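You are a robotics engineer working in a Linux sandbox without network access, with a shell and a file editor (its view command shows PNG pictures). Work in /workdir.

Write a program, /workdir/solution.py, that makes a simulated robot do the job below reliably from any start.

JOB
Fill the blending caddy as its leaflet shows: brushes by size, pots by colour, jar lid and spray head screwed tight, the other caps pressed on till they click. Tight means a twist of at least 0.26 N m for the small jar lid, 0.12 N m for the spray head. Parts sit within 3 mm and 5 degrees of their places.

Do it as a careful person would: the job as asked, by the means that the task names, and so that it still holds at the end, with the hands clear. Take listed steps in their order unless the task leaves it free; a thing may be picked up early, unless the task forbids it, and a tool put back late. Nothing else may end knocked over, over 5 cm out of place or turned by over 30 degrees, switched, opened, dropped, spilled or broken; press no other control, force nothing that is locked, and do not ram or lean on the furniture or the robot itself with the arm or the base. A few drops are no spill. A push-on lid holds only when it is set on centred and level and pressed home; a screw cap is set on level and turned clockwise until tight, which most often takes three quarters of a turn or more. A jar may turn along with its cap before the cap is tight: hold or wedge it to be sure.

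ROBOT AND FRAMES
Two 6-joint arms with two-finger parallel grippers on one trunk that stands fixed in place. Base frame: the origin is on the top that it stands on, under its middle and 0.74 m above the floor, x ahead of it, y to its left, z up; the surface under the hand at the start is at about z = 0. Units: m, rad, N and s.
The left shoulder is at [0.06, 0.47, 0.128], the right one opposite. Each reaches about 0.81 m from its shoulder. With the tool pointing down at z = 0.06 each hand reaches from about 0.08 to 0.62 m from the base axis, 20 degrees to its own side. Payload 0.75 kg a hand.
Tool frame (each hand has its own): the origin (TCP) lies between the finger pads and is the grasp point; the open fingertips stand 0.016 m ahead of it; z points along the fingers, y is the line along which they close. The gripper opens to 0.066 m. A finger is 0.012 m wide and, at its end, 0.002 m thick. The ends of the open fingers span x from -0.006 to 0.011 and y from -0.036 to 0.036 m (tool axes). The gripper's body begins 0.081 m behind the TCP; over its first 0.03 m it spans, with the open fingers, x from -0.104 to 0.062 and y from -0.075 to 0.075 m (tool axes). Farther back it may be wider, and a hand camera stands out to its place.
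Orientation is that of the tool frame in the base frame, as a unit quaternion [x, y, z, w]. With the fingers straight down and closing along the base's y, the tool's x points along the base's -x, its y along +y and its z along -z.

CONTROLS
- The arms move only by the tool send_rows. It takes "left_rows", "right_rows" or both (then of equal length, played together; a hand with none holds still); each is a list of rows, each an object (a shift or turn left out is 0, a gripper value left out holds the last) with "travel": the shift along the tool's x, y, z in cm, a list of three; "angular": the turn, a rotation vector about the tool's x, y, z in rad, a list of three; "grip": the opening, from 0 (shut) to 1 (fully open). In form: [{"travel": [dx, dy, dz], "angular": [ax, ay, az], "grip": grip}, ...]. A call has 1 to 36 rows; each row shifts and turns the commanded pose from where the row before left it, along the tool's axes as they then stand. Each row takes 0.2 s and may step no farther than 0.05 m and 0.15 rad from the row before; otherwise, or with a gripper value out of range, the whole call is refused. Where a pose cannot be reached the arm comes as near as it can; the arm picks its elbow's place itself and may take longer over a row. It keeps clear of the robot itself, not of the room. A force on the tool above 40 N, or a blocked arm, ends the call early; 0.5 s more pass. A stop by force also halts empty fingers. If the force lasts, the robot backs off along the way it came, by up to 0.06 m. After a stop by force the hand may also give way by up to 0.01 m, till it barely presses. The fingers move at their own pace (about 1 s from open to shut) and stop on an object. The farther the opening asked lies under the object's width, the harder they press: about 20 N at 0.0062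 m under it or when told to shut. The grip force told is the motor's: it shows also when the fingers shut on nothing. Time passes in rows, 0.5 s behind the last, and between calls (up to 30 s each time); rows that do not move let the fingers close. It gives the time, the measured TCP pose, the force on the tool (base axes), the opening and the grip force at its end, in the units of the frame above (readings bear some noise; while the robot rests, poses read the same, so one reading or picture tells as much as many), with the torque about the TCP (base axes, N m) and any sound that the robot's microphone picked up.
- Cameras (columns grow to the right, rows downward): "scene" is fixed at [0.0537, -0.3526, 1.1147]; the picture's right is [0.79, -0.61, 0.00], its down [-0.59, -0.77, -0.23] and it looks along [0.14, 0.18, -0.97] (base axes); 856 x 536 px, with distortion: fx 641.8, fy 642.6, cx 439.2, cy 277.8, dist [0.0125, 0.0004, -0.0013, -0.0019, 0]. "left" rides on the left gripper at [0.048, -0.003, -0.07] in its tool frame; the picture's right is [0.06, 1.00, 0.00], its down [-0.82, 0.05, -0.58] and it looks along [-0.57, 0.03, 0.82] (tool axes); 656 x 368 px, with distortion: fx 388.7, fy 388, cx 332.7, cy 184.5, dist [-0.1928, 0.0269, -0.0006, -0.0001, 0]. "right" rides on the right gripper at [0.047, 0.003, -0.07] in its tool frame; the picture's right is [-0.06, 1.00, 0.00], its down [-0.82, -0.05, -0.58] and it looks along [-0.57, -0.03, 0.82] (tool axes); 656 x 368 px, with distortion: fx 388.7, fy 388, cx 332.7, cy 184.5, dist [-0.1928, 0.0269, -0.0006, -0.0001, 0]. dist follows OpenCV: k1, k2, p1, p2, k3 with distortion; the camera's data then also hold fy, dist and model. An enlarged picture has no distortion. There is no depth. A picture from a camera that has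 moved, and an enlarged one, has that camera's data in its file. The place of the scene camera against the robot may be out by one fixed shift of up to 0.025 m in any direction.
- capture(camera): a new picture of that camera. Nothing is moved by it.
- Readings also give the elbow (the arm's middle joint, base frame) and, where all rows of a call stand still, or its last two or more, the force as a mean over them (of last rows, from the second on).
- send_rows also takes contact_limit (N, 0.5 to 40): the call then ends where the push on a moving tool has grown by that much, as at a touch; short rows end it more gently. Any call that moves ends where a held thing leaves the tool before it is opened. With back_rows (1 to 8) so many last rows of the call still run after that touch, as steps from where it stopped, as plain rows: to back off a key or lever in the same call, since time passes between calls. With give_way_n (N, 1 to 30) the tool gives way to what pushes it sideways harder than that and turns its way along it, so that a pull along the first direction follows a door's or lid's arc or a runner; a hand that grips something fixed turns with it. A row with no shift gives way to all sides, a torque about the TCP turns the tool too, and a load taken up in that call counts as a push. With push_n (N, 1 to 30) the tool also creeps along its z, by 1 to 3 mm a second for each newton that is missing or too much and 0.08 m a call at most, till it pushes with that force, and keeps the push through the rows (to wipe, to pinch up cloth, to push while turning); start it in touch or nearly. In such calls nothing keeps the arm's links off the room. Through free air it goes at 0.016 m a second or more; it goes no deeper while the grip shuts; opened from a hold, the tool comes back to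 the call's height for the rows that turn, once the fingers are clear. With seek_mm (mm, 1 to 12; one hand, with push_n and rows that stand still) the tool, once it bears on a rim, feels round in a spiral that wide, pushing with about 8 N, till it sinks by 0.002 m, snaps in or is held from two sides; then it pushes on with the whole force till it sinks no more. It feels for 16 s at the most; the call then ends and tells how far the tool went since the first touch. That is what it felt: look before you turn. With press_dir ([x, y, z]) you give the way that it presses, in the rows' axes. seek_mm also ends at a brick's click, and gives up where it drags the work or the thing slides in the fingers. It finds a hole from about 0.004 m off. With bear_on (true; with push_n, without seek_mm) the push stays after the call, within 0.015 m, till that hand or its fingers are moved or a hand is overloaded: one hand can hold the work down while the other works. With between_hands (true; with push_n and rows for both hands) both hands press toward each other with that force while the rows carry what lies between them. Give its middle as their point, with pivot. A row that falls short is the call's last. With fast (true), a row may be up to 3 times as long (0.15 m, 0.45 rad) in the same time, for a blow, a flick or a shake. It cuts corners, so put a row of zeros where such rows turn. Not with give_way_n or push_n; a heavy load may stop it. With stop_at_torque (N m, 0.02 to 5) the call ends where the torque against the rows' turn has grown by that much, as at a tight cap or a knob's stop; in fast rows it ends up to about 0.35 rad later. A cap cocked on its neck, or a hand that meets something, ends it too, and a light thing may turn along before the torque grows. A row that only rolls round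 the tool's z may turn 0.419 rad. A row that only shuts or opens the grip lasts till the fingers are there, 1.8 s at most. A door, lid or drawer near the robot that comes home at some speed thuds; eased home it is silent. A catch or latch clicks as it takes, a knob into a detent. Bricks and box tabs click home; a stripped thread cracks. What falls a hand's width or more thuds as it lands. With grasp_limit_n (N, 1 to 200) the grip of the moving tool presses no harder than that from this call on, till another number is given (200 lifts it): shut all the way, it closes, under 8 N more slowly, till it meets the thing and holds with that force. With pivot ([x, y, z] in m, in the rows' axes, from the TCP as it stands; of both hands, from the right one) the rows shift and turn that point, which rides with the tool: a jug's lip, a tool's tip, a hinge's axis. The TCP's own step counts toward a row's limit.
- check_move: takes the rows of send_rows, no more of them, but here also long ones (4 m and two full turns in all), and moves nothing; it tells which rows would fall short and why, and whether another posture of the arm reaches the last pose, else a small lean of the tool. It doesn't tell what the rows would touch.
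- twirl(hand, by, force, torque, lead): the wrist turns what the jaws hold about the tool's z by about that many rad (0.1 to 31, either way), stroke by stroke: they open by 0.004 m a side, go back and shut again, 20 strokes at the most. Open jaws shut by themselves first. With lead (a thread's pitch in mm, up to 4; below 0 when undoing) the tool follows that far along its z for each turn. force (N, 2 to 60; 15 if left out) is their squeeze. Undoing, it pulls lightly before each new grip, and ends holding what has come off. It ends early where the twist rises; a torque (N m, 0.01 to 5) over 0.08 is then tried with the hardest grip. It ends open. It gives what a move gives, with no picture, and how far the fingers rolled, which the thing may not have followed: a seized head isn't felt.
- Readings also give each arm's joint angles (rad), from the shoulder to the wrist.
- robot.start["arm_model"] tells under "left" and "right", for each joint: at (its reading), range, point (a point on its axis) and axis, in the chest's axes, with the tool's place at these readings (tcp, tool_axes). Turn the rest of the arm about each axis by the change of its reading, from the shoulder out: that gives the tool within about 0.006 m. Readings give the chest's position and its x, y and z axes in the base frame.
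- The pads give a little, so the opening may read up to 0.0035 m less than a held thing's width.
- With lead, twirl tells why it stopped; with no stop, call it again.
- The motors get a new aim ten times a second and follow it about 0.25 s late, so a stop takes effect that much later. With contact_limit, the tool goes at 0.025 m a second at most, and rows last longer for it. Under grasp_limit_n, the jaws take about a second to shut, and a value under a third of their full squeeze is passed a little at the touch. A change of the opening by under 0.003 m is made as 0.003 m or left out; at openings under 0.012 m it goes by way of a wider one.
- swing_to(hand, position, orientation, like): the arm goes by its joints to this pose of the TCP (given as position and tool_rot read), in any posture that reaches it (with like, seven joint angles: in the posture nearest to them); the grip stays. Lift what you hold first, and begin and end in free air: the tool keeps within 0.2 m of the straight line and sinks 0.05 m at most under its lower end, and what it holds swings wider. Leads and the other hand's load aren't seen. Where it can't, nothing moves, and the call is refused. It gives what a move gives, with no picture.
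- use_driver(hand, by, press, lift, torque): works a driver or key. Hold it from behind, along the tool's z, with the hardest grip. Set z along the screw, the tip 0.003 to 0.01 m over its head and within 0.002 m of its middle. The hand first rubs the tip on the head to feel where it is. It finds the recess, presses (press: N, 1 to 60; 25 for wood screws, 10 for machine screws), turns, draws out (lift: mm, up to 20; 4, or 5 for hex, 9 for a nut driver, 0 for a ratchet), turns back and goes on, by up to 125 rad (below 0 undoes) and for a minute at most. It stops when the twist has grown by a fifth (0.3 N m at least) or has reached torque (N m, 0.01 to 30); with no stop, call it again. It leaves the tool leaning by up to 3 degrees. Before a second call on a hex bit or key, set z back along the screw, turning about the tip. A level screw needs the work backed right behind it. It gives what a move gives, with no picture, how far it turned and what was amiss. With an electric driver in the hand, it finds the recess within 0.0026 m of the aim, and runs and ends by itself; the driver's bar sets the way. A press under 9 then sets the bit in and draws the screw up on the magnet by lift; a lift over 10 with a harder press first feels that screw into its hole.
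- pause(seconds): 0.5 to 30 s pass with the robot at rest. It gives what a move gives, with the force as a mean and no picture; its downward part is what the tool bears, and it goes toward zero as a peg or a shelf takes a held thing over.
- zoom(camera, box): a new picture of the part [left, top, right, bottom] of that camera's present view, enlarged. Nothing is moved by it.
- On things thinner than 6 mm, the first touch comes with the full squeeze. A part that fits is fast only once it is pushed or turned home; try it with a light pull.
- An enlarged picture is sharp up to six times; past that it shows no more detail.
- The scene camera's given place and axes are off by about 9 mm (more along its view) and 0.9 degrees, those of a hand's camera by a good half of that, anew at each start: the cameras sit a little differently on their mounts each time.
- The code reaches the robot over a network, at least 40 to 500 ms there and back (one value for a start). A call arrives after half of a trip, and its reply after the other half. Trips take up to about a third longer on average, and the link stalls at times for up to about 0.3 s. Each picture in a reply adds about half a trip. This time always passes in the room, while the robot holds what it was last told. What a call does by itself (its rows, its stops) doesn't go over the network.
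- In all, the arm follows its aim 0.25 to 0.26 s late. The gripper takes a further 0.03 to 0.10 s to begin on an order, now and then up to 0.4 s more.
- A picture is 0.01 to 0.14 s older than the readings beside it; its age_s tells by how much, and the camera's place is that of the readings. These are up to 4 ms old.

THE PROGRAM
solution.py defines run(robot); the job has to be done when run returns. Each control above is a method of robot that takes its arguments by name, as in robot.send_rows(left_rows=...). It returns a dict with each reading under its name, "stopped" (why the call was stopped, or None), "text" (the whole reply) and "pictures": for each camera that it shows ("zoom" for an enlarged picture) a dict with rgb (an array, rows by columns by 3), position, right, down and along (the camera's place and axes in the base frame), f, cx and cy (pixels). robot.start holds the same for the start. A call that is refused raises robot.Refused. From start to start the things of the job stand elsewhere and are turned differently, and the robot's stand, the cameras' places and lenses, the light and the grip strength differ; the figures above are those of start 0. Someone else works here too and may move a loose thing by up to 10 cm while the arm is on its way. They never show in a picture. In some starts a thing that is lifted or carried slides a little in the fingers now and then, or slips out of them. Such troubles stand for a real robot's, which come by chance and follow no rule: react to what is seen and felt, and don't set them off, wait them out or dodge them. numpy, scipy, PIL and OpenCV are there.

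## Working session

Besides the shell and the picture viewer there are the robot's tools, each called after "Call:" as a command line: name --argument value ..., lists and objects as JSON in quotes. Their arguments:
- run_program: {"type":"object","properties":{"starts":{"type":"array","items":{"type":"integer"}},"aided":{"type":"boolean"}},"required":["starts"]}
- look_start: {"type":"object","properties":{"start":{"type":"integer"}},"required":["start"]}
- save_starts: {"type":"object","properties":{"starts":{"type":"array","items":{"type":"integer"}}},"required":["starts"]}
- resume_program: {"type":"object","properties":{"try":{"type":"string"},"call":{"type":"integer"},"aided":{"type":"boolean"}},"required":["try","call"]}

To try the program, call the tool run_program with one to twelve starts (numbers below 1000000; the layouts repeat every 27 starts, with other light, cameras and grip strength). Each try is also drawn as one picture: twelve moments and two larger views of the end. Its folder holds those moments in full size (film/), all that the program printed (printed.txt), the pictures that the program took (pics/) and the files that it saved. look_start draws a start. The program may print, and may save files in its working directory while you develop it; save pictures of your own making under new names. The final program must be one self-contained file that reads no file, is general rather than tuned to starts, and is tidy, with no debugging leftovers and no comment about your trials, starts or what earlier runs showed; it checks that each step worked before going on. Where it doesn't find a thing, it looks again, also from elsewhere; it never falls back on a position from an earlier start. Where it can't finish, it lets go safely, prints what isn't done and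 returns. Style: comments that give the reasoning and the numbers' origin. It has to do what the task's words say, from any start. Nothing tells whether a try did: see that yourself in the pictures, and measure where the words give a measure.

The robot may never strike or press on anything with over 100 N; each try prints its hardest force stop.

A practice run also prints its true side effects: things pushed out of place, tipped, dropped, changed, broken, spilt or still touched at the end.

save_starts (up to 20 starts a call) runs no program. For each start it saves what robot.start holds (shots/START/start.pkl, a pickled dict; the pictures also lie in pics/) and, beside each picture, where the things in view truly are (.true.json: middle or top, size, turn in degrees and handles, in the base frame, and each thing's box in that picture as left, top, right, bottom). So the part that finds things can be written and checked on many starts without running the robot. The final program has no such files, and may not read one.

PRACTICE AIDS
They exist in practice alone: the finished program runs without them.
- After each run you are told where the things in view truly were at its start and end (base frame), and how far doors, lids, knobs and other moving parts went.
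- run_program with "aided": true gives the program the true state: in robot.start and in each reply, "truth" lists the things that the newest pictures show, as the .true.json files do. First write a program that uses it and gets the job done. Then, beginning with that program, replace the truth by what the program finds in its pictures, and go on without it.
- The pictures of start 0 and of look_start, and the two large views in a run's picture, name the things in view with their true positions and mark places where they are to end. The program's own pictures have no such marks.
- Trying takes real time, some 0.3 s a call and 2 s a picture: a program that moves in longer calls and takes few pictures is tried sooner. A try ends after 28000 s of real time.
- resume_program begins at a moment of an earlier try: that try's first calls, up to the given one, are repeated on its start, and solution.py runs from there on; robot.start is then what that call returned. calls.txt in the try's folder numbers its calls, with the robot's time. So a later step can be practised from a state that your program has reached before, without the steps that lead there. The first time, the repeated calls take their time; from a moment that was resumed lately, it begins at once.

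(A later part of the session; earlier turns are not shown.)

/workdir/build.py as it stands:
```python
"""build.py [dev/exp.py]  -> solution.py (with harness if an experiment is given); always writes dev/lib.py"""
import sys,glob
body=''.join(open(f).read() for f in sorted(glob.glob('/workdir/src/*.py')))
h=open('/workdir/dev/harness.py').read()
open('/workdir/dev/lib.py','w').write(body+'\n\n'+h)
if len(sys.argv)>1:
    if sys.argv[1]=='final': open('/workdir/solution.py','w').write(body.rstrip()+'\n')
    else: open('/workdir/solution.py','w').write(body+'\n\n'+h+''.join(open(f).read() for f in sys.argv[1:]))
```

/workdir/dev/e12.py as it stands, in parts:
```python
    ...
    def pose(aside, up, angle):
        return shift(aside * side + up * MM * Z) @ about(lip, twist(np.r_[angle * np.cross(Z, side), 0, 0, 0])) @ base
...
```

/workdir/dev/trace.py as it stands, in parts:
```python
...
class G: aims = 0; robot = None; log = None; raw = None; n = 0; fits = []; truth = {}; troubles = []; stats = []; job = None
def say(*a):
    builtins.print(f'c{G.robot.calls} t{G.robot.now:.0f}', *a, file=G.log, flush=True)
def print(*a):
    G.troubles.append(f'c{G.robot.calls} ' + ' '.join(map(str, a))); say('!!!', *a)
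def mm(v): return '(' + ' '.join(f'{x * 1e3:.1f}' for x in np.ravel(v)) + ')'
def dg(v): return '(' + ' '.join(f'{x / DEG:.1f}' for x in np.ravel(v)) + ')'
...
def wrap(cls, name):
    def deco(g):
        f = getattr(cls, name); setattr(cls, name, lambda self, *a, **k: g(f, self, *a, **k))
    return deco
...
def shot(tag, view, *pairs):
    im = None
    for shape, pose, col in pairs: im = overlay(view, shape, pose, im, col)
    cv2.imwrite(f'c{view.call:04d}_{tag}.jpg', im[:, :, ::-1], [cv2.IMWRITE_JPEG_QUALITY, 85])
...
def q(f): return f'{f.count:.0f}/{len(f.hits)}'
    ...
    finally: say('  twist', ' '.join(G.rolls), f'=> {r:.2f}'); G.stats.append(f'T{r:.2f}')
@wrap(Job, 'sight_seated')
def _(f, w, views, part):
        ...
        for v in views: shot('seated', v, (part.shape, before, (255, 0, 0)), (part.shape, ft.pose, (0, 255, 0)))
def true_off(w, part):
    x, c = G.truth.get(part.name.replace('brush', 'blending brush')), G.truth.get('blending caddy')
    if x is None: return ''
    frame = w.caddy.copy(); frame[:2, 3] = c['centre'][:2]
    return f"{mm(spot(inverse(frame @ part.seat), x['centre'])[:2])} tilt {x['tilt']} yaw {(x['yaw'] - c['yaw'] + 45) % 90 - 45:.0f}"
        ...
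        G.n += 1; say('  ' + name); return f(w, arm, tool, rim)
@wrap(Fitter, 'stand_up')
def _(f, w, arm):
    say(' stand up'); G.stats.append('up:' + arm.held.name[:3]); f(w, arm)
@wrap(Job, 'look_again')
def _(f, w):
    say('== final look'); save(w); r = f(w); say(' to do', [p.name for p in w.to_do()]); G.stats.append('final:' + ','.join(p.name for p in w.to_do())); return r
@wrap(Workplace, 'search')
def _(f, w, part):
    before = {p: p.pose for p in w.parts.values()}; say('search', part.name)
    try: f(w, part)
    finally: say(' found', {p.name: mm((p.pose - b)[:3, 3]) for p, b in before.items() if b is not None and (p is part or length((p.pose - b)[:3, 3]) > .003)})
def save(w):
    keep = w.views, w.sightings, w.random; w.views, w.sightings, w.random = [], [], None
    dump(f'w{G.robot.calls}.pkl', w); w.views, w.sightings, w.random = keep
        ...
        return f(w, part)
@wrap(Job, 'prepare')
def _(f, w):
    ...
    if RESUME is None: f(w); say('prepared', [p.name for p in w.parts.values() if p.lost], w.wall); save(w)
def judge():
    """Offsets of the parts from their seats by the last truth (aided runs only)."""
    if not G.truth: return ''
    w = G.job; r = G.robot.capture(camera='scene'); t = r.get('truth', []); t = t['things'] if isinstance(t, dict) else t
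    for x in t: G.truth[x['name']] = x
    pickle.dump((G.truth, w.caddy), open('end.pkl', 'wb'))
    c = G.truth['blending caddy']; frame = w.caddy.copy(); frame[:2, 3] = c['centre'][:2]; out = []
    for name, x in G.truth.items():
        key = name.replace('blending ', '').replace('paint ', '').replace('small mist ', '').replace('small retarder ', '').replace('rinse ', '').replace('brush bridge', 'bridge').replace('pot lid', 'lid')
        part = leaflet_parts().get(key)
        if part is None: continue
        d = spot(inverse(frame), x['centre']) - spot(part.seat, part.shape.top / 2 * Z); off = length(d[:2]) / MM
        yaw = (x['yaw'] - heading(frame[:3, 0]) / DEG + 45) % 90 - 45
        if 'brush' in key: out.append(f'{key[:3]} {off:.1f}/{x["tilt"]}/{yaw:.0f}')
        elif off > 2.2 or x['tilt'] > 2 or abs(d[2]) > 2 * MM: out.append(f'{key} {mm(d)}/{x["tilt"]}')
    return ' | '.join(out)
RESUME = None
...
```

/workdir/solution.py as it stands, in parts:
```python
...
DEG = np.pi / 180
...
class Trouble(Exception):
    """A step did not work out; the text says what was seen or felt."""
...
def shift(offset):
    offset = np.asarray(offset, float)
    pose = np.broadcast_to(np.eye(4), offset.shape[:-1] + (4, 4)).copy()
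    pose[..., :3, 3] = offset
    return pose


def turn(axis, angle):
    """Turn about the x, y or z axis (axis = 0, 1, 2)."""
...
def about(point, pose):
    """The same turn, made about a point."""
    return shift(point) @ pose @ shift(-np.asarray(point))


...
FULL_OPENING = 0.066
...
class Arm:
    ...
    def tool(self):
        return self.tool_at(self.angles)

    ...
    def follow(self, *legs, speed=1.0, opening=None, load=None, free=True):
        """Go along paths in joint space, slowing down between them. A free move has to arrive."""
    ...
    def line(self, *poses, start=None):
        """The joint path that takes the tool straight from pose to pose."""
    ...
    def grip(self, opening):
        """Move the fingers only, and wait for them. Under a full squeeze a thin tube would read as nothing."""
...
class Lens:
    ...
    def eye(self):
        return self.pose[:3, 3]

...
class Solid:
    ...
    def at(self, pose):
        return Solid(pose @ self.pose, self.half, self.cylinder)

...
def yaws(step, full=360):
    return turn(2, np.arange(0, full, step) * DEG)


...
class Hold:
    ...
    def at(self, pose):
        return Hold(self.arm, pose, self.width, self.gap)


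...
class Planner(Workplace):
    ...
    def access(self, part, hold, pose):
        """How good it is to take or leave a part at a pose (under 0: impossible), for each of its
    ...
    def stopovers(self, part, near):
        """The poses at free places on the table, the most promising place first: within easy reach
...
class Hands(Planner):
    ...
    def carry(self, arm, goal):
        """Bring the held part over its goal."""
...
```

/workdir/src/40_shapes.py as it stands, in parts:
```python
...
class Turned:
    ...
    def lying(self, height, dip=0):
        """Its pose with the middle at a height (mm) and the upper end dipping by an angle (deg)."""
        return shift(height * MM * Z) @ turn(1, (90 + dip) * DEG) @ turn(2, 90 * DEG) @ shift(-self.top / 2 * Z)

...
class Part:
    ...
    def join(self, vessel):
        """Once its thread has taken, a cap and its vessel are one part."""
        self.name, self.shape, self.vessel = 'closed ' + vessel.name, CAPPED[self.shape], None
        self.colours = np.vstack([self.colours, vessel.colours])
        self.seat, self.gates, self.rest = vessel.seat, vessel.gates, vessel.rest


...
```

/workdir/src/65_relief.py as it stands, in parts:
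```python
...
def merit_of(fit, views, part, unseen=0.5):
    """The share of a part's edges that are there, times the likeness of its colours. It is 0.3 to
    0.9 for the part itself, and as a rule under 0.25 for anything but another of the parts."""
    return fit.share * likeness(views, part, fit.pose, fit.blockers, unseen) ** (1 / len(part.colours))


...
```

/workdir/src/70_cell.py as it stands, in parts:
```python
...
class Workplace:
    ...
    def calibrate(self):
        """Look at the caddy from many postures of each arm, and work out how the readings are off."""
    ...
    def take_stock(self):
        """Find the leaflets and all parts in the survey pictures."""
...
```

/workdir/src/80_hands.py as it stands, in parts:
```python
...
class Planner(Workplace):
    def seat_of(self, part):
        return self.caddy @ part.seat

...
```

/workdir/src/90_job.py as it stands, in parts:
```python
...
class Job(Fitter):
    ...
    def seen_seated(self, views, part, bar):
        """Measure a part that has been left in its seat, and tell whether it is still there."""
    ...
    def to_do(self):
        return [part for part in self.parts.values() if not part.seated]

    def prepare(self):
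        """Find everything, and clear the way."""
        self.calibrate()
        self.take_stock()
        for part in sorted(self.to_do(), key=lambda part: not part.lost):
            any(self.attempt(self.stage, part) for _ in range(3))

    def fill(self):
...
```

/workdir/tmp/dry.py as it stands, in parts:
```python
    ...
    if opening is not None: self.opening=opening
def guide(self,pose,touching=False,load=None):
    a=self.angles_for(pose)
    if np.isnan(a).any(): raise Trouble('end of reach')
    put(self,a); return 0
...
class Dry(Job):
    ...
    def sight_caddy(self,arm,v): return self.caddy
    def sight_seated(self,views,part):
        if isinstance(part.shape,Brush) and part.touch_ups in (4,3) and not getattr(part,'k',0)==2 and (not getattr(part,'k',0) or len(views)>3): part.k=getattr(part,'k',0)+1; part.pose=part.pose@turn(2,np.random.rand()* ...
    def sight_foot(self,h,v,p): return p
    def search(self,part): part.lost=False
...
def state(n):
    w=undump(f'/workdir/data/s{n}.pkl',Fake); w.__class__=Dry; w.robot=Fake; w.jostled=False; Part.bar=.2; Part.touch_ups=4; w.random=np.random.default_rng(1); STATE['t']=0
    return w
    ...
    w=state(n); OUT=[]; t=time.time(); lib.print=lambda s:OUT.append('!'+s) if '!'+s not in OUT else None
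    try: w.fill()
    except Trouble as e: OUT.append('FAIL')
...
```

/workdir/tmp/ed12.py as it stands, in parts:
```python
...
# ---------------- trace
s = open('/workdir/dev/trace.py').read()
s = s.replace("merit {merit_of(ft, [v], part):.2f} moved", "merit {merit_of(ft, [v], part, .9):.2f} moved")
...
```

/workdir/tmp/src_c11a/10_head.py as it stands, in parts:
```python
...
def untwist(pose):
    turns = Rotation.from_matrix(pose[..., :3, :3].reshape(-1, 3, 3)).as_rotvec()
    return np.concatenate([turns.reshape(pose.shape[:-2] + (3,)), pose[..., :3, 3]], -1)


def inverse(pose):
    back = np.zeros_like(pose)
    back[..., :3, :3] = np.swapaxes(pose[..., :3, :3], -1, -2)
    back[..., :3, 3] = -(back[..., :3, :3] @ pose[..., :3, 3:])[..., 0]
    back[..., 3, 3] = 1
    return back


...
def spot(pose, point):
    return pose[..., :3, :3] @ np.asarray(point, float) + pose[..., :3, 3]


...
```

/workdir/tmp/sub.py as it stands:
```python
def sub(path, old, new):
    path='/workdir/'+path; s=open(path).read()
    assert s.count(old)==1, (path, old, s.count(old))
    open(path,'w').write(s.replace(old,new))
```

```bash
cd /workdir/tmp && cat > ed15.py <<'EOF'
from sub import sub
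import os; os.chdir('/workdir')
T='dev/trace.py'
s=open(T).read()
a=s.index("@wrap(Job, 'sight_seated')"); b=s.index("def true_off")
s=s[:a]+'''@wrap(Job, 'seen_seated')
def _(f, w, views, part, bar):
    before = part.pose; ok = f(w, views, part, bar); ft = G.fits[-1]; off = inverse(w.seat_of(part)) @ ft.pose; d = untwist(off); v = views[0]
    say(f'  seated {part.name} {q(ft)} merit {merit_of(ft, views, part, .9):.2f} off {mm(d[3:])} {dg(d[:3])} mid {mm(spot(off, part.shape.top / 2 * Z)[:2])}' + ' LOST' * (not ok) + (' true ' + true_off(w, part) if isinstance(part.shape, Brush) else ''))
    if len(views) < 4 or not ok:
        for v in views: shot('seated', v, (part.shape, before, (255, 0, 0)), (part.shape, ft.pose, (0, 255, 0)))
    return ok
'''+s[b:]
a=s.index("@wrap(Fitter, 'stand_up')"); b=s.index("@wrap(Job, 'look_again')"); s=s[:a]+s[b:]
a=s.index("@wrap(Job, 'prepare')"); b=s.index("def judge")
s=s[:a]+'''@wrap(Workplace, 'take_stock')
def _(f, w):
    if RESUME is None: f(w); say('stocked', [p.name for p in w.parts.values() if p.lost], round(w.wall, 3), [l[:2, 3].round(3).tolist() for l in w.leaflets]); save(w)
@wrap(Workplace, 'calibrate')
def _(f, w):
    if RESUME is None: f(w); say('calibrated', len(w.sightings))
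STAGE = False
@wrap(Job, 'prepare')
def _(f, w):
    G.job = w
    if RESUME is None or STAGE: f(w)
'''+s[b:]
s=s.replace('''r = f(w); say(' to do', [p.name for p in w.to_do()]); G.stats.append('final:' + ','.join(p.name for p in w.to_do())); return r''','''f(w); say(' to do', [p.name for p in w.to_do()]); G.stats.append('final:' + ','.join(p.name for p in w.to_do()))''')
s=s.replace('''{p.name: mm((p.pose - b)[:3, 3]) for p''','''{p.name: mm(spot(p.pose, p.shape.top / 2 * Z) - spot(b, p.shape.top / 2 * Z)) + f' up {p.pose[2, 2]:.2f} z {spot(p.pose, p.shape.top / 2 * Z)[2]:.3f}' + ' LOST' * p.lost for p''')
open(T,'w').write(s)
D='tmp/dry.py'; s=open(D).read()
a=s.index("    def sight_seated"); b=s.index("    def sight_foot"); s=s[:a]+"    def seen_seated(self,views,part,bar): return True\n    def calibrate(self): pass\n    def take_stock(self): pass\n"+s[b:]
s=s.replace("try: w.fill()","try: w.prepare(); w.fill()").replace("    def guide(self,pose,touching=False,load=None):","    def guide(self,pose,touching=False,load=None):")
open(D,'w').write(s)
EOF
python3 ed15.py; cd .. && python3 build.py dev/trace.py && cd tmp && export OMP_NUM_THREADS=1 && (python3 dry.py 0 1 2 3 4 5 6 7 8 9 10 11 12 > a.txt 2>&1 & python3 dry.py 13 14 15 16 17 18 19 20 21 22 23 24 25 26 > b.txt 2>&1; wait); cat a.txt b.txt
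```

```text
0 cpu 37 mv 528 spray head:r-80>S overcap:r-80>S bridge:r-15(4) jar lid:l-10>S
1 cpu 37 mv 575 spray head:r-120w4>S overcap:r-80>S bridge:r-15(3) cup:l-40>S jar lid:l-20>S spray head:r-80>Se0.4
2 cpu 32 mv 554 overcap:r-70>S bridge:r0(3) spray head:l-90w4>S
3 cpu 38 mv 525 spray head:r-80>S overcap:r-80(5)>S
4 cpu 38 mv 566 spray head:r-120w4>S overcap:r-80>S bridge:r-15(2) cup:l20>S jar lid:l-10>S
5 cpu 36 mv 531 overcap:r-80>S bridge:r0g(2) spray head:l130w4>S purple lid:r-30(2)
6 cpu 35 mv 520 bottle:r-40>S cup:l0>S spray head:r-30(3) overcap:r80(-1) purple lid:r-30(3)
7 cpu 40 mv 570 overcap:r-110>S cup:l20>S jar lid:l-10>S spray head:r-90w4>S
8 cpu 39 mv 561 cup:r-40>S jar lid:r-20>S spray head:r-110w4>S overcap:r-80>S bridge:r-30g(2) blue brush:r-75(2) jar:l20>S overcap:r-70(5)
9 cpu 32 mv 494 black brush:r-55>S blue brush:r-75>S jar lid:l-30>S spray head:r-60(2)[5]
10 cpu 40 mv 542 cup:r-40>S spray head:r-110>S overcap:r-80>S bridge:r15(3)
11 cpu 35 mv 549 spray head:r-110w4>S overcap:r-80>S cup:l20>S jar lid:l-30>Se0.3
12 cpu 74 mv 529 jar:l-30[3] bottle:l10>S jar lid:l-10>S spray head:r80(1) teal pot:l30[4] white lid:l-10>S
13 cpu 38 mv 580 overcap:r80g>S cup:l10>S spray head:l120w4>S teal lid:l-30>S
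14 cpu 37 mv 588 overcap:r-80>S cup:l-40>S jar lid:l-10>S spray head:l-120w4(2)>S purple lid:l-10>S
15 cpu 35 mv 578 overcap:r-70>S bridge:r-15g(2) cup:l10>S jar lid:l-10>S spray head:l120w4>S
16 cpu 37 mv 569 cup:r-40>S overcap:r-70>S bridge:r-15(3) spray head:r-20(4) purple lid:l-10>S
17 cpu 30 mv 510 overcap:r80>S bridge:r0g(2)
18 cpu 38 mv 540 spray head:r-110w4>S overcap:r-80(-0)>S cup:l-40>S jar lid:l-30>S
19 cpu 37 mv 504 spray head:r-80w4>S overcap:r-80>S bridge:r-15(3)
20 cpu 36 mv 523 jar lid:r40>S spray head:r110w4(2)>S overcap:r-90(-0)>S bridge:r-15(3)
21 cpu 43 mv 622 overcap:r-80>S cup:l30>S jar lid:l-20>S spray head:l-100w4>S spray head:r70(5) purple lid:l-20>S blue lid:l-20>S
22 cpu 38 mv 581 cup:r-30>S bottle:r-40>S spray head:r-80w4(2)>S overcap:r-80>S bridge:r-15(4) jar lid:l-30>S
23 cpu 39 mv 549 overcap:r-80>S blue brush:r-75(1) spray head:r-110w4>S
24 cpu 36 mv 537 jar:l0>S bottle:l0>S jar lid:r-30(1) spray head:r-100w4>S white lid:l-10>S
25 cpu 39 mv 577 overcap:r-70>S cup:l20>S spray head:l110w4(2)>Se0.4 purple lid:l-10>S
26 cpu 34 mv 486 black brush:r-55>S blue brush:r-75>S jar:l10>S jar lid:l-10>S spray head:r-20(4)
```

```bash
cd /workdir && cat > dev/e13.py <<'EOF'
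# ---- development only: drop one part on purpose, to exercise the recovery ----
VICTIMS = ['black brush', 'red brush', 'blue brush', 'green brush', 'white brush', 'white brush', 'cup', 'jar', 'bottle', 'purple pot', 'white pot', 'teal pot']
G.victim = None
@wrap(Hands, 'lift')
def _(f, w, arm):
    global VESSELS
    if G.victim is None:
        h = zlib.crc32(G.robot.start['pictures']['left']['rgb'].tobytes()); G.victim, G.mode = VICTIMS[h % 12], h // 12 % 3
    f(w, arm); part = arm.held
    if part.name != G.victim: return
    G.victim = ''; keep = VESSELS; hold = arm.hold.at(inverse(arm.grasp))
    try:
        if isinstance(part.shape, Brush) and G.mode == 0:
            arm.follow(arm.line(shift([0, .025, 0]) @ about(arm.tool[:3, 3], turn(2, .3)) @ arm.tool))
        else:
            VESSELS = (); brush = isinstance(part.shape, Brush)
            if brush: part.shape.rests = np.eye(4)[None]
            places = [s[0] for s in w.stopovers(part, arm)]
            if brush: part.shape.rests = part.shape.rests[:0]
            stops = (p @ y @ (part.shape.lying(20) if brush else shift(.025 * Z) @ turn(1, 65 * DEG)) for p in places for y in yaws(30))
            w.carry(arm, next(s for s in stops if w.access(part, hold, s)[0].max() > 0))
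    except (Trouble, StopIteration) as e: say('no drop', e); return
    finally: VESSELS = keep
    G.stats.append(f'DROP:{part.name}/{G.mode}'); arm.grip(FULL_OPENING); arm.opening = FULL_OPENING
    raise Trouble(f'dropped the {part.name} on purpose')
@wrap(Job, 'fill')
def _(f, w):
    for _ in range(3):
        try: return f(w)
        except Trouble as e:
            print('SKIPPING', e); w.to_do()[0].seated = True
ATTEMPTS = 5
EOF
python3 build.py dev/trace.py dev/e13.py && python3 -c "import ast;ast.parse(open('solution.py').read())"
```

```text
(no output)
```

Call:
run_program --starts '[28,30,32,33,36,39,40,53,47,50,43,54]' --aided true

```text
start 28: the program ran to its end; ended at 4589 s after 3190 calls; force stops 0; side effects: none; picture: runs/053_start28/film.png
truly, at the start (base frame, m): blending caddy middle [0.295, -0.17, 0.045], turned -90.0 degrees; white paint pot middle [0.274, 0.019, 0.022], turned -104.0 degrees; teal paint pot middle [0.152, 0.087, 0.022], turned 11.0 degrees; blue paint pot middle [0.047, -0.141, 0.022], turned -145.0 degrees; purple paint pot middle [0.232, 0.094, 0.022], turned -112.0 degrees; small mist bottle middle [0.568, 0.124, 0.037], turned -173.0 degrees; small retarder jar middle [0.35, 0.189, 0.031], turned -89.0 degrees; rinse cup middle [0.557, -0.008, 0.033], turned -86.0 degrees; brush bridge middle [0.345, -0.355, 0.005], turned 0.0 degrees; white blending brush middle [0.32, -0.521, 0.018], turned 101.0 degrees; green blending brush middle [0.301, -0.419, 0.019], turned 101.0 degrees; blue blending brush middle [0.343, -0.625, 0.02], turned 101.0 degrees; red blending brush middle [0.316, -0.47, 0.021], turned 101.0 degrees; black blending brush middle [0.338, -0.572, 0.021], turned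 101.0 degrees; white pot lid middle [0.273, 0.184, 0.006], turned -84.0 degrees; teal pot lid middle [0.376, 0.028, 0.006], turned -95.0 degrees
truly, at the end (base frame, m): blending caddy middle [0.295, -0.17, 0.045], turned -90.0 degrees; white paint pot middle [0.231, -0.071, 0.034], turned -73.0 degrees; teal paint pot middle [0.231, -0.138, 0.034], turned -108.0 degrees; blue paint pot middle [0.23, -0.202, 0.034], turned -145.0 degrees; purple paint pot middle [0.23, -0.268, 0.034], turned 146.0 degrees; small mist bottle middle [0.298, -0.079, 0.049], turned 159.0 degrees; small retarder jar middle [0.297, -0.169, 0.043], turned 86.0 degrees; rinse cup middle [0.298, -0.26, 0.045], turned 110.0 degrees; brush bridge middle [0.369, -0.169, 0.079], turned -90.0 degrees; white blending brush middle [0.371, -0.076, 0.116], turned 91.0 degrees; green blending brush middle [0.369, -0.113, 0.117], turned 91.0 degrees; blue blending brush middle [0.369, -0.155, 0.119], turned 90.0 degrees; red blending brush middle [0.369, -0.204, 0.122], turned 91.0 degrees; black blending brush middle [0.369, -0.259, 0.124], turned 90.0 degrees; white pot lid middle [0.231, -0.071, 0.053], turned 142.0 degrees; teal pot lid middle [0.231, -0.138, 0.053], turned -64.0 degrees
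whi 2.3/1/1 | gre 0.8/0/1 | blu 1.0/0/-0 | red 1.4/0/1 | bla 1.7/0/-0
[c3190 p646 sim 4588 real 4841 wait 4506] cpu 219 DROP:blue brush/0 T0.45 closed jar:2+ overcapx3 overcapx3 overcapx3 overcapx3 overcapx3 seek:purple lid final:spray head,overcap overcapx3 overcapx3 overcapx3 overcapx3 overcapx3
ething at the spray head.
c918 Trouble: the fingers have run into something at the spray head.
c999 Trouble: the spray head is nowhere to be seen.
c1079 Trouble: the spray head is nowhere to be seen.
c1160 Trouble: the spray head is nowhere to be seen.
c1160 SKIPPING 5 attempts with the spray head have failed
c1269 Trouble: the overcap does not go in.
c1409 Trouble: the overcap does not go in.
c1548 Trouble: the overcap does not go in.
c1687 Trouble: the overcap does not go in.
c1828 Trouble: the overcap does not go in.
c1843 SKIPPING 5 attempts with the overcap have failed
c2181 Trouble: the spray head is nowhere to be seen.
c2257 Trouble: the spray head is nowhere to be seen.
c2335 Trouble: the spray head is nowhere to be seen.
c2415 Trouble: the spray head is nowhere to be seen.
c2494 Trouble: the spray head is nowhere to be seen.
c2494 SKIPPING 5 attempts with the spray head have failed
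c2604 Trouble: the overcap does not go in.
c2742 Trouble: the overcap does not go in.
c2887 Trouble: the overcap does not go in.
c3030 Trouble: the overcap does not go in.
c3173 Trouble: the overcap does not go in.
c3188 SKIPPING 5 attempts with the overcap have failed
c3189 The caddy is filled.

start 30: the program ran to its end; ended at 742 s after 325 calls; force stops 0; side effects: none; picture: runs/053_start30/film.png
truly, at the start (base frame, m): blending caddy middle [0.256, -0.122, 0.045], turned -94.0 degrees; white paint pot middle [0.191, 0.068, 0.022], turned -170.0 degrees; teal paint pot middle [0.157, 0.129, 0.022], turned 7.0 degrees; blue paint pot middle [0.051, -0.102, 0.022], turned -154.0 degrees; purple paint pot middle [0.134, 0.069, 0.022], turned -87.0 degrees; small mist bottle middle [0.55, 0.081, 0.037], turned -28.0 degrees; small retarder jar middle [0.385, 0.235, 0.031], turned 24.0 degrees; rinse cup middle [0.521, -0.058, 0.033], turned -119.0 degrees; brush bridge middle [0.259, -0.313, 0.005], turned 0.0 degrees; white blending brush middle [0.32, -0.469, 0.018], turned 89.0 degrees; green blending brush middle [0.324, -0.366, 0.019], turned 89.0 degrees; blue blending brush middle [0.32, -0.576, 0.02], turned 89.0 degrees; red blending brush middle [0.327, -0.419, 0.021], turned 89.0 degrees; black blending brush middle [0.327, -0.523, 0.021], turned 89.0 degrees; white pot lid middle [0.214, 0.229, 0.006], turned -88.0 degrees; teal pot lid middle [0.36, 0.076, 0.006], turned -94.0 degrees
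truly, at the end (base frame, m): blending caddy middle [0.256, -0.122, 0.045], turned -94.0 degrees; white paint pot middle [0.191, 0.068, 0.022], turned -170.0 degrees; teal paint pot middle [0.157, 0.129, 0.022], turned 7.0 degrees; blue paint pot middle [0.051, -0.102, 0.022], turned -154.0 degrees; purple paint pot middle [0.134, 0.069, 0.022], turned -87.0 degrees; small mist bottle middle [0.55, 0.081, 0.037], turned -28.0 degrees; small retarder jar middle [0.385, 0.235, 0.031], turned 24.0 degrees; rinse cup middle [0.521, -0.058, 0.033], turned -119.0 degrees; brush bridge middle [0.259, -0.313, 0.005], turned 0.0 degrees; white blending brush middle [0.32, -0.469, 0.018], turned 89.0 degrees; green blending brush middle [0.324, -0.366, 0.019], turned 89.0 degrees; blue blending brush middle [0.32, -0.576, 0.02], turned 89.0 degrees; red blending brush middle [0.327, -0.419, 0.021], turned 89.0 degrees; black blending brush middle [0.327, -0.523, 0.021], turned 89.0 degrees; white pot lid middle [0.214, 0.229, 0.006], turned -88.0 degrees; teal pot lid middle [0.36, 0.076, 0.006], turned -94.0 degrees
on.py", line 2570, in prepare
    any(self.attempt(self.stage, part) for _ in range(3))
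    ~~~^^^^^^^^^^^^^^^^^^^^^^^^^^^^^^^^^^^^^^^^^^^^^^^^^^
  File "solution.py", line 2570, in <genexpr>
    any(self.attempt(self.stage, part) for _ in range(3))
        ~~~~~~~~~~~~^^^^^^^^^^^^^^^^^^
  File "solution.py", line 2552, in attempt
    self.search(part)
    ~~~~~~~~~~~^^^^^^
  File "solution.py", line 2731, in <lambda>
    f = getattr(cls, name); setattr(cls, name, lambda self, *a, **k: g(f, self, *a, **k))
                                                                     ~^^^^^^^^^^^^^^^^^^
  File "solution.py", line 2844, in _
    finally: say(' found', {p.name: mm(spot(p.pose, p.shape.top / 2 * Z) - spot(b, p.shape.top / 2 * Z)) + f' up {p.pose[2, 2]:.2f} z {spot(p.pose, p.shape.top / 2 * Z)[2]:.3f}' + ' LOST' * p.lost for p, b in before.items() if b is not None and (p is part or length((p.pose - b)[:3, 3]) > .003)})
                                                                                                                                                                                    ~~~~~~~~^~~~~~~~
TypeError: can't multiply sequence by non-int of type 'numpy.bool'

white pot (-86.8 -11.2 -12.0)/0 | teal pot (-211.6 -48.8 -12.0)/0 | blue pot (-40.7 -140.8 -12.0)/0 | purple pot (-282.4 -68.2 -12.0)/0 | bottle (-130.2 278.3 -12.0)/0 | jar (-364.1 104.4 -12.1)/0 | cup (-169.7 257.7 -12.1)/0 | bridge (190.5 -60.6 -74.1)/0 | whi 437.7/91/2 | gre 296.6/91/2 | blu 464.6/92/2 | red 258.6/92/2 | bla 306.7/92/2 | white lid (-248.9 2.1 -47.1)/0 | teal lid (-170.9 157.0 -47.1)/0
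[c325 p133 sim 736 real 855 wait 658] cpu 81 
c146 Trouble: the jar is nowhere to be seen.

start 32: the program ran to its end; ended at 2435 s after 1808 calls; force stops 0; side effects: none; picture: runs/053_start32/film.png
truly, at the start (base frame, m): blending caddy middle [0.256, -0.121, 0.045], turned -90.0 degrees; white paint pot middle [0.238, 0.065, 0.022], turned -88.0 degrees; teal paint pot middle [0.054, 0.092, 0.022], turned -108.0 degrees; blue paint pot middle [0.139, 0.099, 0.022], turned 142.0 degrees; purple paint pot middle [0.221, 0.148, 0.022], turned -106.0 degrees; small mist bottle middle [0.008, 0.245, 0.037], turned -82.0 degrees; small retarder jar middle [0.341, 0.26, 0.031], turned -179.0 degrees; rinse cup middle [0.306, 0.18, 0.033], turned -4.0 degrees; brush bridge middle [0.278, -0.299, 0.005], turned 0.0 degrees; white blending brush middle [0.287, -0.461, 0.018], turned 92.0 degrees; green blending brush middle [0.284, -0.358, 0.019], turned 92.0 degrees; blue blending brush middle [0.294, -0.568, 0.02], turned 92.0 degrees; red blending brush middle [0.29, -0.411, 0.021], turned 92.0 degrees; black blending brush middle [0.297, -0.514, 0.021], turned 92.0 degrees; white pot lid middle [0.222, 0.233, 0.006], turned -89.0 degrees; teal pot lid middle [0.351, 0.087, 0.006], turned -89.0 degrees
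truly, at the end (base frame, m): blending caddy middle [0.256, -0.122, 0.045], turned -90.0 degrees; white paint pot middle [0.192, -0.023, 0.034], turned -30.0 degrees; teal paint pot middle [0.191, -0.089, 0.034], turned 164.0 degrees; blue paint pot middle [0.191, -0.155, 0.034], turned 37.0 degrees; purple paint pot middle [0.191, -0.22, 0.034], turned 130.0 degrees; small mist bottle middle [0.261, -0.032, 0.049], turned -123.0 degrees; small retarder jar middle [0.259, -0.122, 0.043], turned 24.0 degrees; rinse cup middle [0.259, -0.212, 0.045], turned -108.0 degrees; brush bridge middle [0.331, -0.123, 0.079], turned -90.0 degrees; white blending brush middle [0.332, -0.029, 0.116], turned 96.0 degrees; green blending brush middle [0.332, -0.066, 0.117], turned 90.0 degrees; blue blending brush middle [0.332, -0.108, 0.119], turned 90.0 degrees; red blending brush middle [0.332, -0.157, 0.122], turned 91.0 degrees; black blending brush middle [0.333, -0.213, 0.124], turned 90.0 degrees; white pot lid middle [0.192, -0.023, 0.053], turned 152.0 degrees; teal pot lid middle [0.191, -0.089, 0.053], turned -104.0 degrees
whi 2.3/0/6 | gre 1.5/0/-0 | blu 1.4/0/-0 | red 1.4/0/1 | bla 2.2/2/-0
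[c1808 p162 sim 2435 real 2978 wait 2723] cpu 112 DROP:red brush/2 blue brush:12- blue brush:12- blue brush:12- blue brushx3 jar:9+ seek:jar lid T0.44 closed jar:4+ spray head:1+ T0.24 seek:purple lid seek:blue lid seek:blue lid blue lidx3 final:
c217 Trouble: dropped the red brush on purpose.
c703 Trouble: the blue brush does not go in.
c1807 The caddy is filled.

start 33: the program ran to its end; ended at 2117 s after 1322 calls; force stops 0; side effects: none; picture: runs/053_start33/film.png
truly, at the start (base frame, m): blending caddy middle [0.295, -0.22, 0.045], turned -90.0 degrees; white paint pot middle [0.295, 0.049, 0.022], turned 167.0 degrees; teal paint pot middle [0.136, 0.024, 0.022], turned 13.0 degrees; blue paint pot middle [0.129, -0.078, 0.022], turned -3.0 degrees; purple paint pot middle [0.243, -0.012, 0.022], turned 101.0 degrees; small mist bottle middle [0.603, -0.058, 0.037], turned 23.0 degrees; small retarder jar middle [0.358, 0.109, 0.031], turned -89.0 degrees; rinse cup middle [0.467, 0.212, 0.033], turned 143.0 degrees; brush bridge middle [0.288, -0.407, 0.005], turned -1.0 degrees; white blending brush middle [0.37, -0.571, 0.018], turned 84.0 degrees; green blending brush middle [0.383, -0.468, 0.019], turned 84.0 degrees; blue blending brush middle [0.361, -0.677, 0.02], turned 84.0 degrees; red blending brush middle [0.381, -0.522, 0.021], turned 84.0 degrees; black blending brush middle [0.373, -0.625, 0.021], turned 84.0 degrees; white pot lid middle [0.264, 0.113, 0.006], turned 9.0 degrees; teal pot lid middle [0.354, -0.025, 0.006], turned -74.0 degrees
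truly, at the end (base frame, m): blending caddy middle [0.294, -0.221, 0.045], turned -90.0 degrees; white paint pot middle [0.23, -0.122, 0.034], turned 47.0 degrees; teal paint pot middle [0.229, -0.188, 0.034], turned -6.0 degrees; blue paint pot middle [0.229, -0.254, 0.034], turned -18.0 degrees; purple paint pot middle [0.23, -0.319, 0.034], turned 109.0 degrees; small mist bottle middle [0.297, -0.13, 0.049], turned 125.0 degrees; small retarder jar middle [0.297, -0.221, 0.043], turned 151.0 degrees; rinse cup middle [0.296, -0.311, 0.045], turned -57.0 degrees; brush bridge middle [0.369, -0.222, 0.079], turned -90.0 degrees; white blending brush middle [0.368, -0.126, 0.116], turned 89.0 degrees; green blending brush middle [0.369, -0.164, 0.117], turned 91.0 degrees; blue blending brush middle [0.37, -0.209, 0.119], turned 90.0 degrees; red blending brush middle [0.368, -0.256, 0.122], turned 92.0 degrees; black blending brush middle [0.372, -0.313, 0.124], turned 90.0 degrees; white pot lid middle [0.23, -0.122, 0.053], turned -81.0 degrees; teal pot lid middle [0.229, -0.188, 0.053], turned -104.0 degrees
whi 1.5/0/-1 | gre 0.4/0/1 | blu 2.8/2/0 | red 1.1/0/2 | bla 3.8/3/0
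[c1322 p168 sim 2117 real 2495 wait 2234] cpu 125 bridge:2+ T0.41 closed jar:7+ T0.27 closed bottle:1+ seek:overcap seek:blue lid final:
c541 Trouble: no free way for the right arm.
c542 Trouble: no free way for the right arm.
c543 Trouble: no free way for the right arm.
c544 Trouble: no free way for the right arm.
c545 Trouble: no free way for the right arm.
c1321 The caddy is filled.

start 36: the program ran to its end; ended at 3141 s after 2028 calls; force stops 0; side effects: none; picture: runs/053_start36/film.png
truly, at the start (base frame, m): blending caddy middle [0.233, -0.181, 0.045], turned 173.0 degrees; white paint pot middle [0.253, -0.006, 0.022], turned 156.0 degrees; teal paint pot middle [0.094, 0.001, 0.022], turned -44.0 degrees; blue paint pot middle [0.186, 0.023, 0.022], turned 128.0 degrees; purple paint pot middle [0.166, 0.132, 0.022], turned 100.0 degrees; small mist bottle middle [0.583, -0.091, 0.037], turned 173.0 degrees; small retarder jar middle [0.474, 0.278, 0.031], turned -177.0 degrees; rinse cup middle [0.42, 0.193, 0.033], turned -19.0 degrees; brush bridge middle [0.257, -0.354, 0.005], turned 0.0 degrees; white blending brush middle [0.318, -0.521, 0.018], turned 92.0 degrees; green blending brush middle [0.316, -0.418, 0.019], turned 92.0 degrees; blue blending brush middle [0.325, -0.628, 0.02], turned 92.0 degrees; red blending brush middle [0.322, -0.471, 0.021], turned 92.0 degrees; black blending brush middle [0.329, -0.575, 0.021], turned 92.0 degrees; white pot lid middle [0.275, 0.185, 0.006], turned -73.0 degrees; teal pot lid middle [0.424, -0.015, 0.006], turned 111.0 degrees
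truly, at the end (base frame, m): blending caddy middle [0.233, -0.181, 0.045], turned 173.0 degrees; white paint pot middle [0.34, -0.13, 0.034], turned -153.0 degrees; teal paint pot middle [0.274, -0.121, 0.034], turned -36.0 degrees; small mist bottle middle [0.322, -0.194, 0.049], turned -110.0 degrees; small retarder jar middle [0.232, -0.185, 0.043], turned -15.0 degrees; rinse cup middle [0.142, -0.172, 0.045], turned -132.0 degrees; brush bridge middle [0.224, -0.255, 0.079], turned 173.0 degrees; white blending brush middle [0.318, -0.267, 0.116], turned 170.0 degrees; green blending brush middle [0.278, -0.26, 0.117], turned 174.0 degrees; blue blending brush middle [0.245, -0.247, 0.13], turned 147.0 degrees; red blending brush middle [0.189, -0.248, 0.122], turned 173.0 degrees; black blending brush middle [0.137, -0.244, 0.124], turned 174.0 degrees; white pot lid middle [0.34, -0.13, 0.053], turned 145.0 degrees; teal pot lid middle [0.274, -0.121, 0.053], turned 74.0 degrees; blue pot lid middle [0.209, -0.112, 0.053], turned 130.0 degrees; purple pot lid middle [0.143, -0.105, 0.053], turned 125.0 degrees
whi 0.1/0/-3 | gre 3.4/2/1 | blu 12.1/14/-26 | red 3.4/3/0 | bla 2.6/2/1
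[c2028 p491 sim 3141 real 3235 wait 2860] cpu 232 DROP:green brush/1 cup:2+ T0.37 spray head:1+ T0.27 seek:purple lid seek:blue lid final:blue brush
c96 Trouble: the bridge is not where it was.
c408 Trouble: the right arm was stopped: stopped in row 1 (right hand): the held thing left the tool; the commanded pose is now the measured one.
c490 Trouble: the blue brush is nowhere to be seen.
c574 Trouble: the blue brush is nowhere to be seen.
c653 Trouble: the blue brush is nowhere to be seen.
c736 Trouble: the blue brush is nowhere to be seen.
c736 SKIPPING 5 attempts with the blue brush have failed
c756 Trouble: dropped the green brush on purpose.
c1712 Trouble: the blue brush is nowhere to be seen.
c1789 Trouble: the blue brush is nowhere to be seen.
c1869 Trouble: the blue brush is nowhere to be seen.
c1947 Trouble: the blue brush is nowhere to be seen.
c2026 Trouble: the blue brush is nowhere to be seen.
c2026 SKIPPING 5 attempts with the blue brush have failed
c2027 The caddy is filled.

start 39: the program ran to its end; ended at 1996 s after 1225 calls; force stops 0; side effects: none; picture: runs/053_start39/film.png
truly, at the start (base frame, m): blending caddy middle [0.201, -0.116, 0.045], turned 92.0 degrees; white paint pot middle [0.217, 0.076, 0.022], turned -94.0 degrees; teal paint pot middle [-0.043, 0.077, 0.022], turned -7.0 degrees; blue paint pot middle [0.154, 0.121, 0.022], turned -113.0 degrees; purple paint pot middle [0.216, 0.145, 0.022], turned -90.0 degrees; small mist bottle middle [0.516, 0.181, 0.037], turned -59.0 degrees; small retarder jar middle [0.339, 0.25, 0.031], turned 164.0 degrees; rinse cup middle [0.445, 0.051, 0.033], turned 28.0 degrees; brush bridge middle [0.295, -0.305, 0.005], turned 0.0 degrees; white blending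 brush middle [0.295, -0.473, 0.018], turned 98.0 degrees; green blending brush middle [0.282, -0.371, 0.019], turned 98.0 degrees; blue blending brush middle [0.313, -0.579, 0.02], turned 98.0 degrees; red blending brush middle [0.294, -0.423, 0.021], turned 98.0 degrees; black blending brush middle [0.311, -0.526, 0.021], turned 98.0 degrees; white pot lid middle [0.247, 0.229, 0.006], turned -94.0 degrees; teal pot lid middle [0.288, 0.085, 0.006], turned -89.0 degrees
truly, at the end (base frame, m): blending caddy middle [0.2, -0.116, 0.045], turned 92.0 degrees; white paint pot middle [0.268, -0.212, 0.034], turned 12.0 degrees; teal paint pot middle [0.266, -0.148, 0.034], turned -94.0 degrees; blue paint pot middle [0.265, -0.082, 0.034], turned -16.0 degrees; purple paint pot middle [0.263, -0.016, 0.034], turned -121.0 degrees; small mist bottle middle [0.2, -0.205, 0.049], turned -160.0 degrees; small retarder jar middle [0.197, -0.117, 0.043], turned -155.0 degrees; rinse cup middle [0.194, -0.025, 0.045], turned -30.0 degrees; brush bridge middle [0.126, -0.119, 0.079], turned 92.0 degrees; white blending brush middle [0.126, -0.211, 0.116], turned -88.0 degrees; green blending brush middle [0.125, -0.176, 0.117], turned -86.0 degrees; blue blending brush middle [0.127, -0.133, 0.119], turned -88.0 degrees; red blending brush middle [0.126, -0.085, 0.122], turned -88.0 degrees; black blending brush middle [0.124, -0.029, 0.124], turned -88.0 degrees; white pot lid middle [0.268, -0.212, 0.053], turned 29.0 degrees; teal pot lid middle [0.266, -0.148, 0.053], turned 49.0 degrees
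purple pot (-1.6 -2.0 -0.2)/0 | whi 4.2/4/-0 | gre 2.4/2/2 | blu 1.7/0/-0 | red 2.3/0/-0 | bla 2.6/0/-0
[c1225 p156 sim 1995 real 2296 wait 2037] cpu 112 DROP:white brush/1 T0.46 spray head:1+ T0.25 final:
c377 Trouble: dropped the white brush on purpose.
c546 Trouble: the left arm fell short by 0.069 m.
c1219 A picture is left out: the right arm fell short by 0.032 m.
c1224 The caddy is filled.

start 40: the program ran to its end; ended at 7234 s after 6481 calls; force stops 0; side effects: none; picture: runs/053_start40/film.png
truly, at the start (base frame, m): blending caddy middle [0.29, -0.219, 0.045], turned -88.0 degrees; white paint pot middle [0.276, -0.022, 0.022], turned -92.0 degrees; teal paint pot middle [0.112, -0.057, 0.022], turned -110.0 degrees; blue paint pot middle [0.207, -0.029, 0.022], turned -64.0 degrees; purple paint pot middle [0.247, 0.051, 0.022], turned -78.0 degrees; small mist bottle middle [0.047, 0.093, 0.037], turned -120.0 degrees; small retarder jar middle [0.387, 0.161, 0.031], turned -80.0 degrees; rinse cup middle [0.497, 0.164, 0.033], turned 20.0 degrees; brush bridge middle [0.286, -0.409, 0.005], turned 1.0 degrees; white blending brush middle [0.291, -0.579, 0.018], turned 89.0 degrees; green blending brush middle [0.294, -0.476, 0.019], turned 89.0 degrees; blue blending brush middle [0.293, -0.686, 0.02], turned 89.0 degrees; red blending brush middle [0.297, -0.529, 0.021], turned 89.0 degrees; black blending brush middle [0.299, -0.633, 0.021], turned 89.0 degrees; white pot lid middle [0.286, 0.122, 0.006], turned -86.0 degrees; teal pot lid middle [0.436, -0.068, 0.006], turned -71.0 degrees
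truly, at the end (base frame, m): blending caddy middle [0.297, -0.203, 0.045], turned -84.0 degrees; teal paint pot middle [0.228, -0.178, 0.034], turned -118.0 degrees; blue paint pot middle [0.236, -0.243, 0.034], turned -133.0 degrees; purple paint pot middle [0.242, -0.309, 0.034], turned 17.0 degrees; small mist bottle middle [0.29, -0.115, 0.049], turned 174.0 degrees; small retarder jar middle [0.299, -0.203, 0.043], turned -172.0 degrees; rinse cup middle [0.309, -0.293, 0.045], turned 171.0 degrees; brush bridge middle [0.348, -0.236, 0.031], turned -84.0 degrees; white blending brush middle [0.426, -0.183, 0.005], turned 20.0 degrees; green blending brush middle [0.364, -0.139, 0.117], turned 97.0 degrees; blue blending brush middle [0.404, -0.219, 0.107], turned 113.0 degrees; red blending brush middle [0.346, -0.266, 0.111], turned 96.0 degrees; black blending brush middle [0.38, -0.286, 0.124], turned 95.0 degrees; white pot lid middle [0.22, -0.112, 0.053], turned 160.0 degrees; teal pot lid middle [0.228, -0.178, 0.053], turned -49.0 degrees; blue pot lid middle [0.236, -0.243, 0.053], turned 15.0 degrees
bridge (38.3 -27.8 -49.0)/0 | whi 104.8/90/14 | gre 1.6/0/1 | blu 51.7/32/17 | red 47.3/28/-0 | bla 2.0/0/-1
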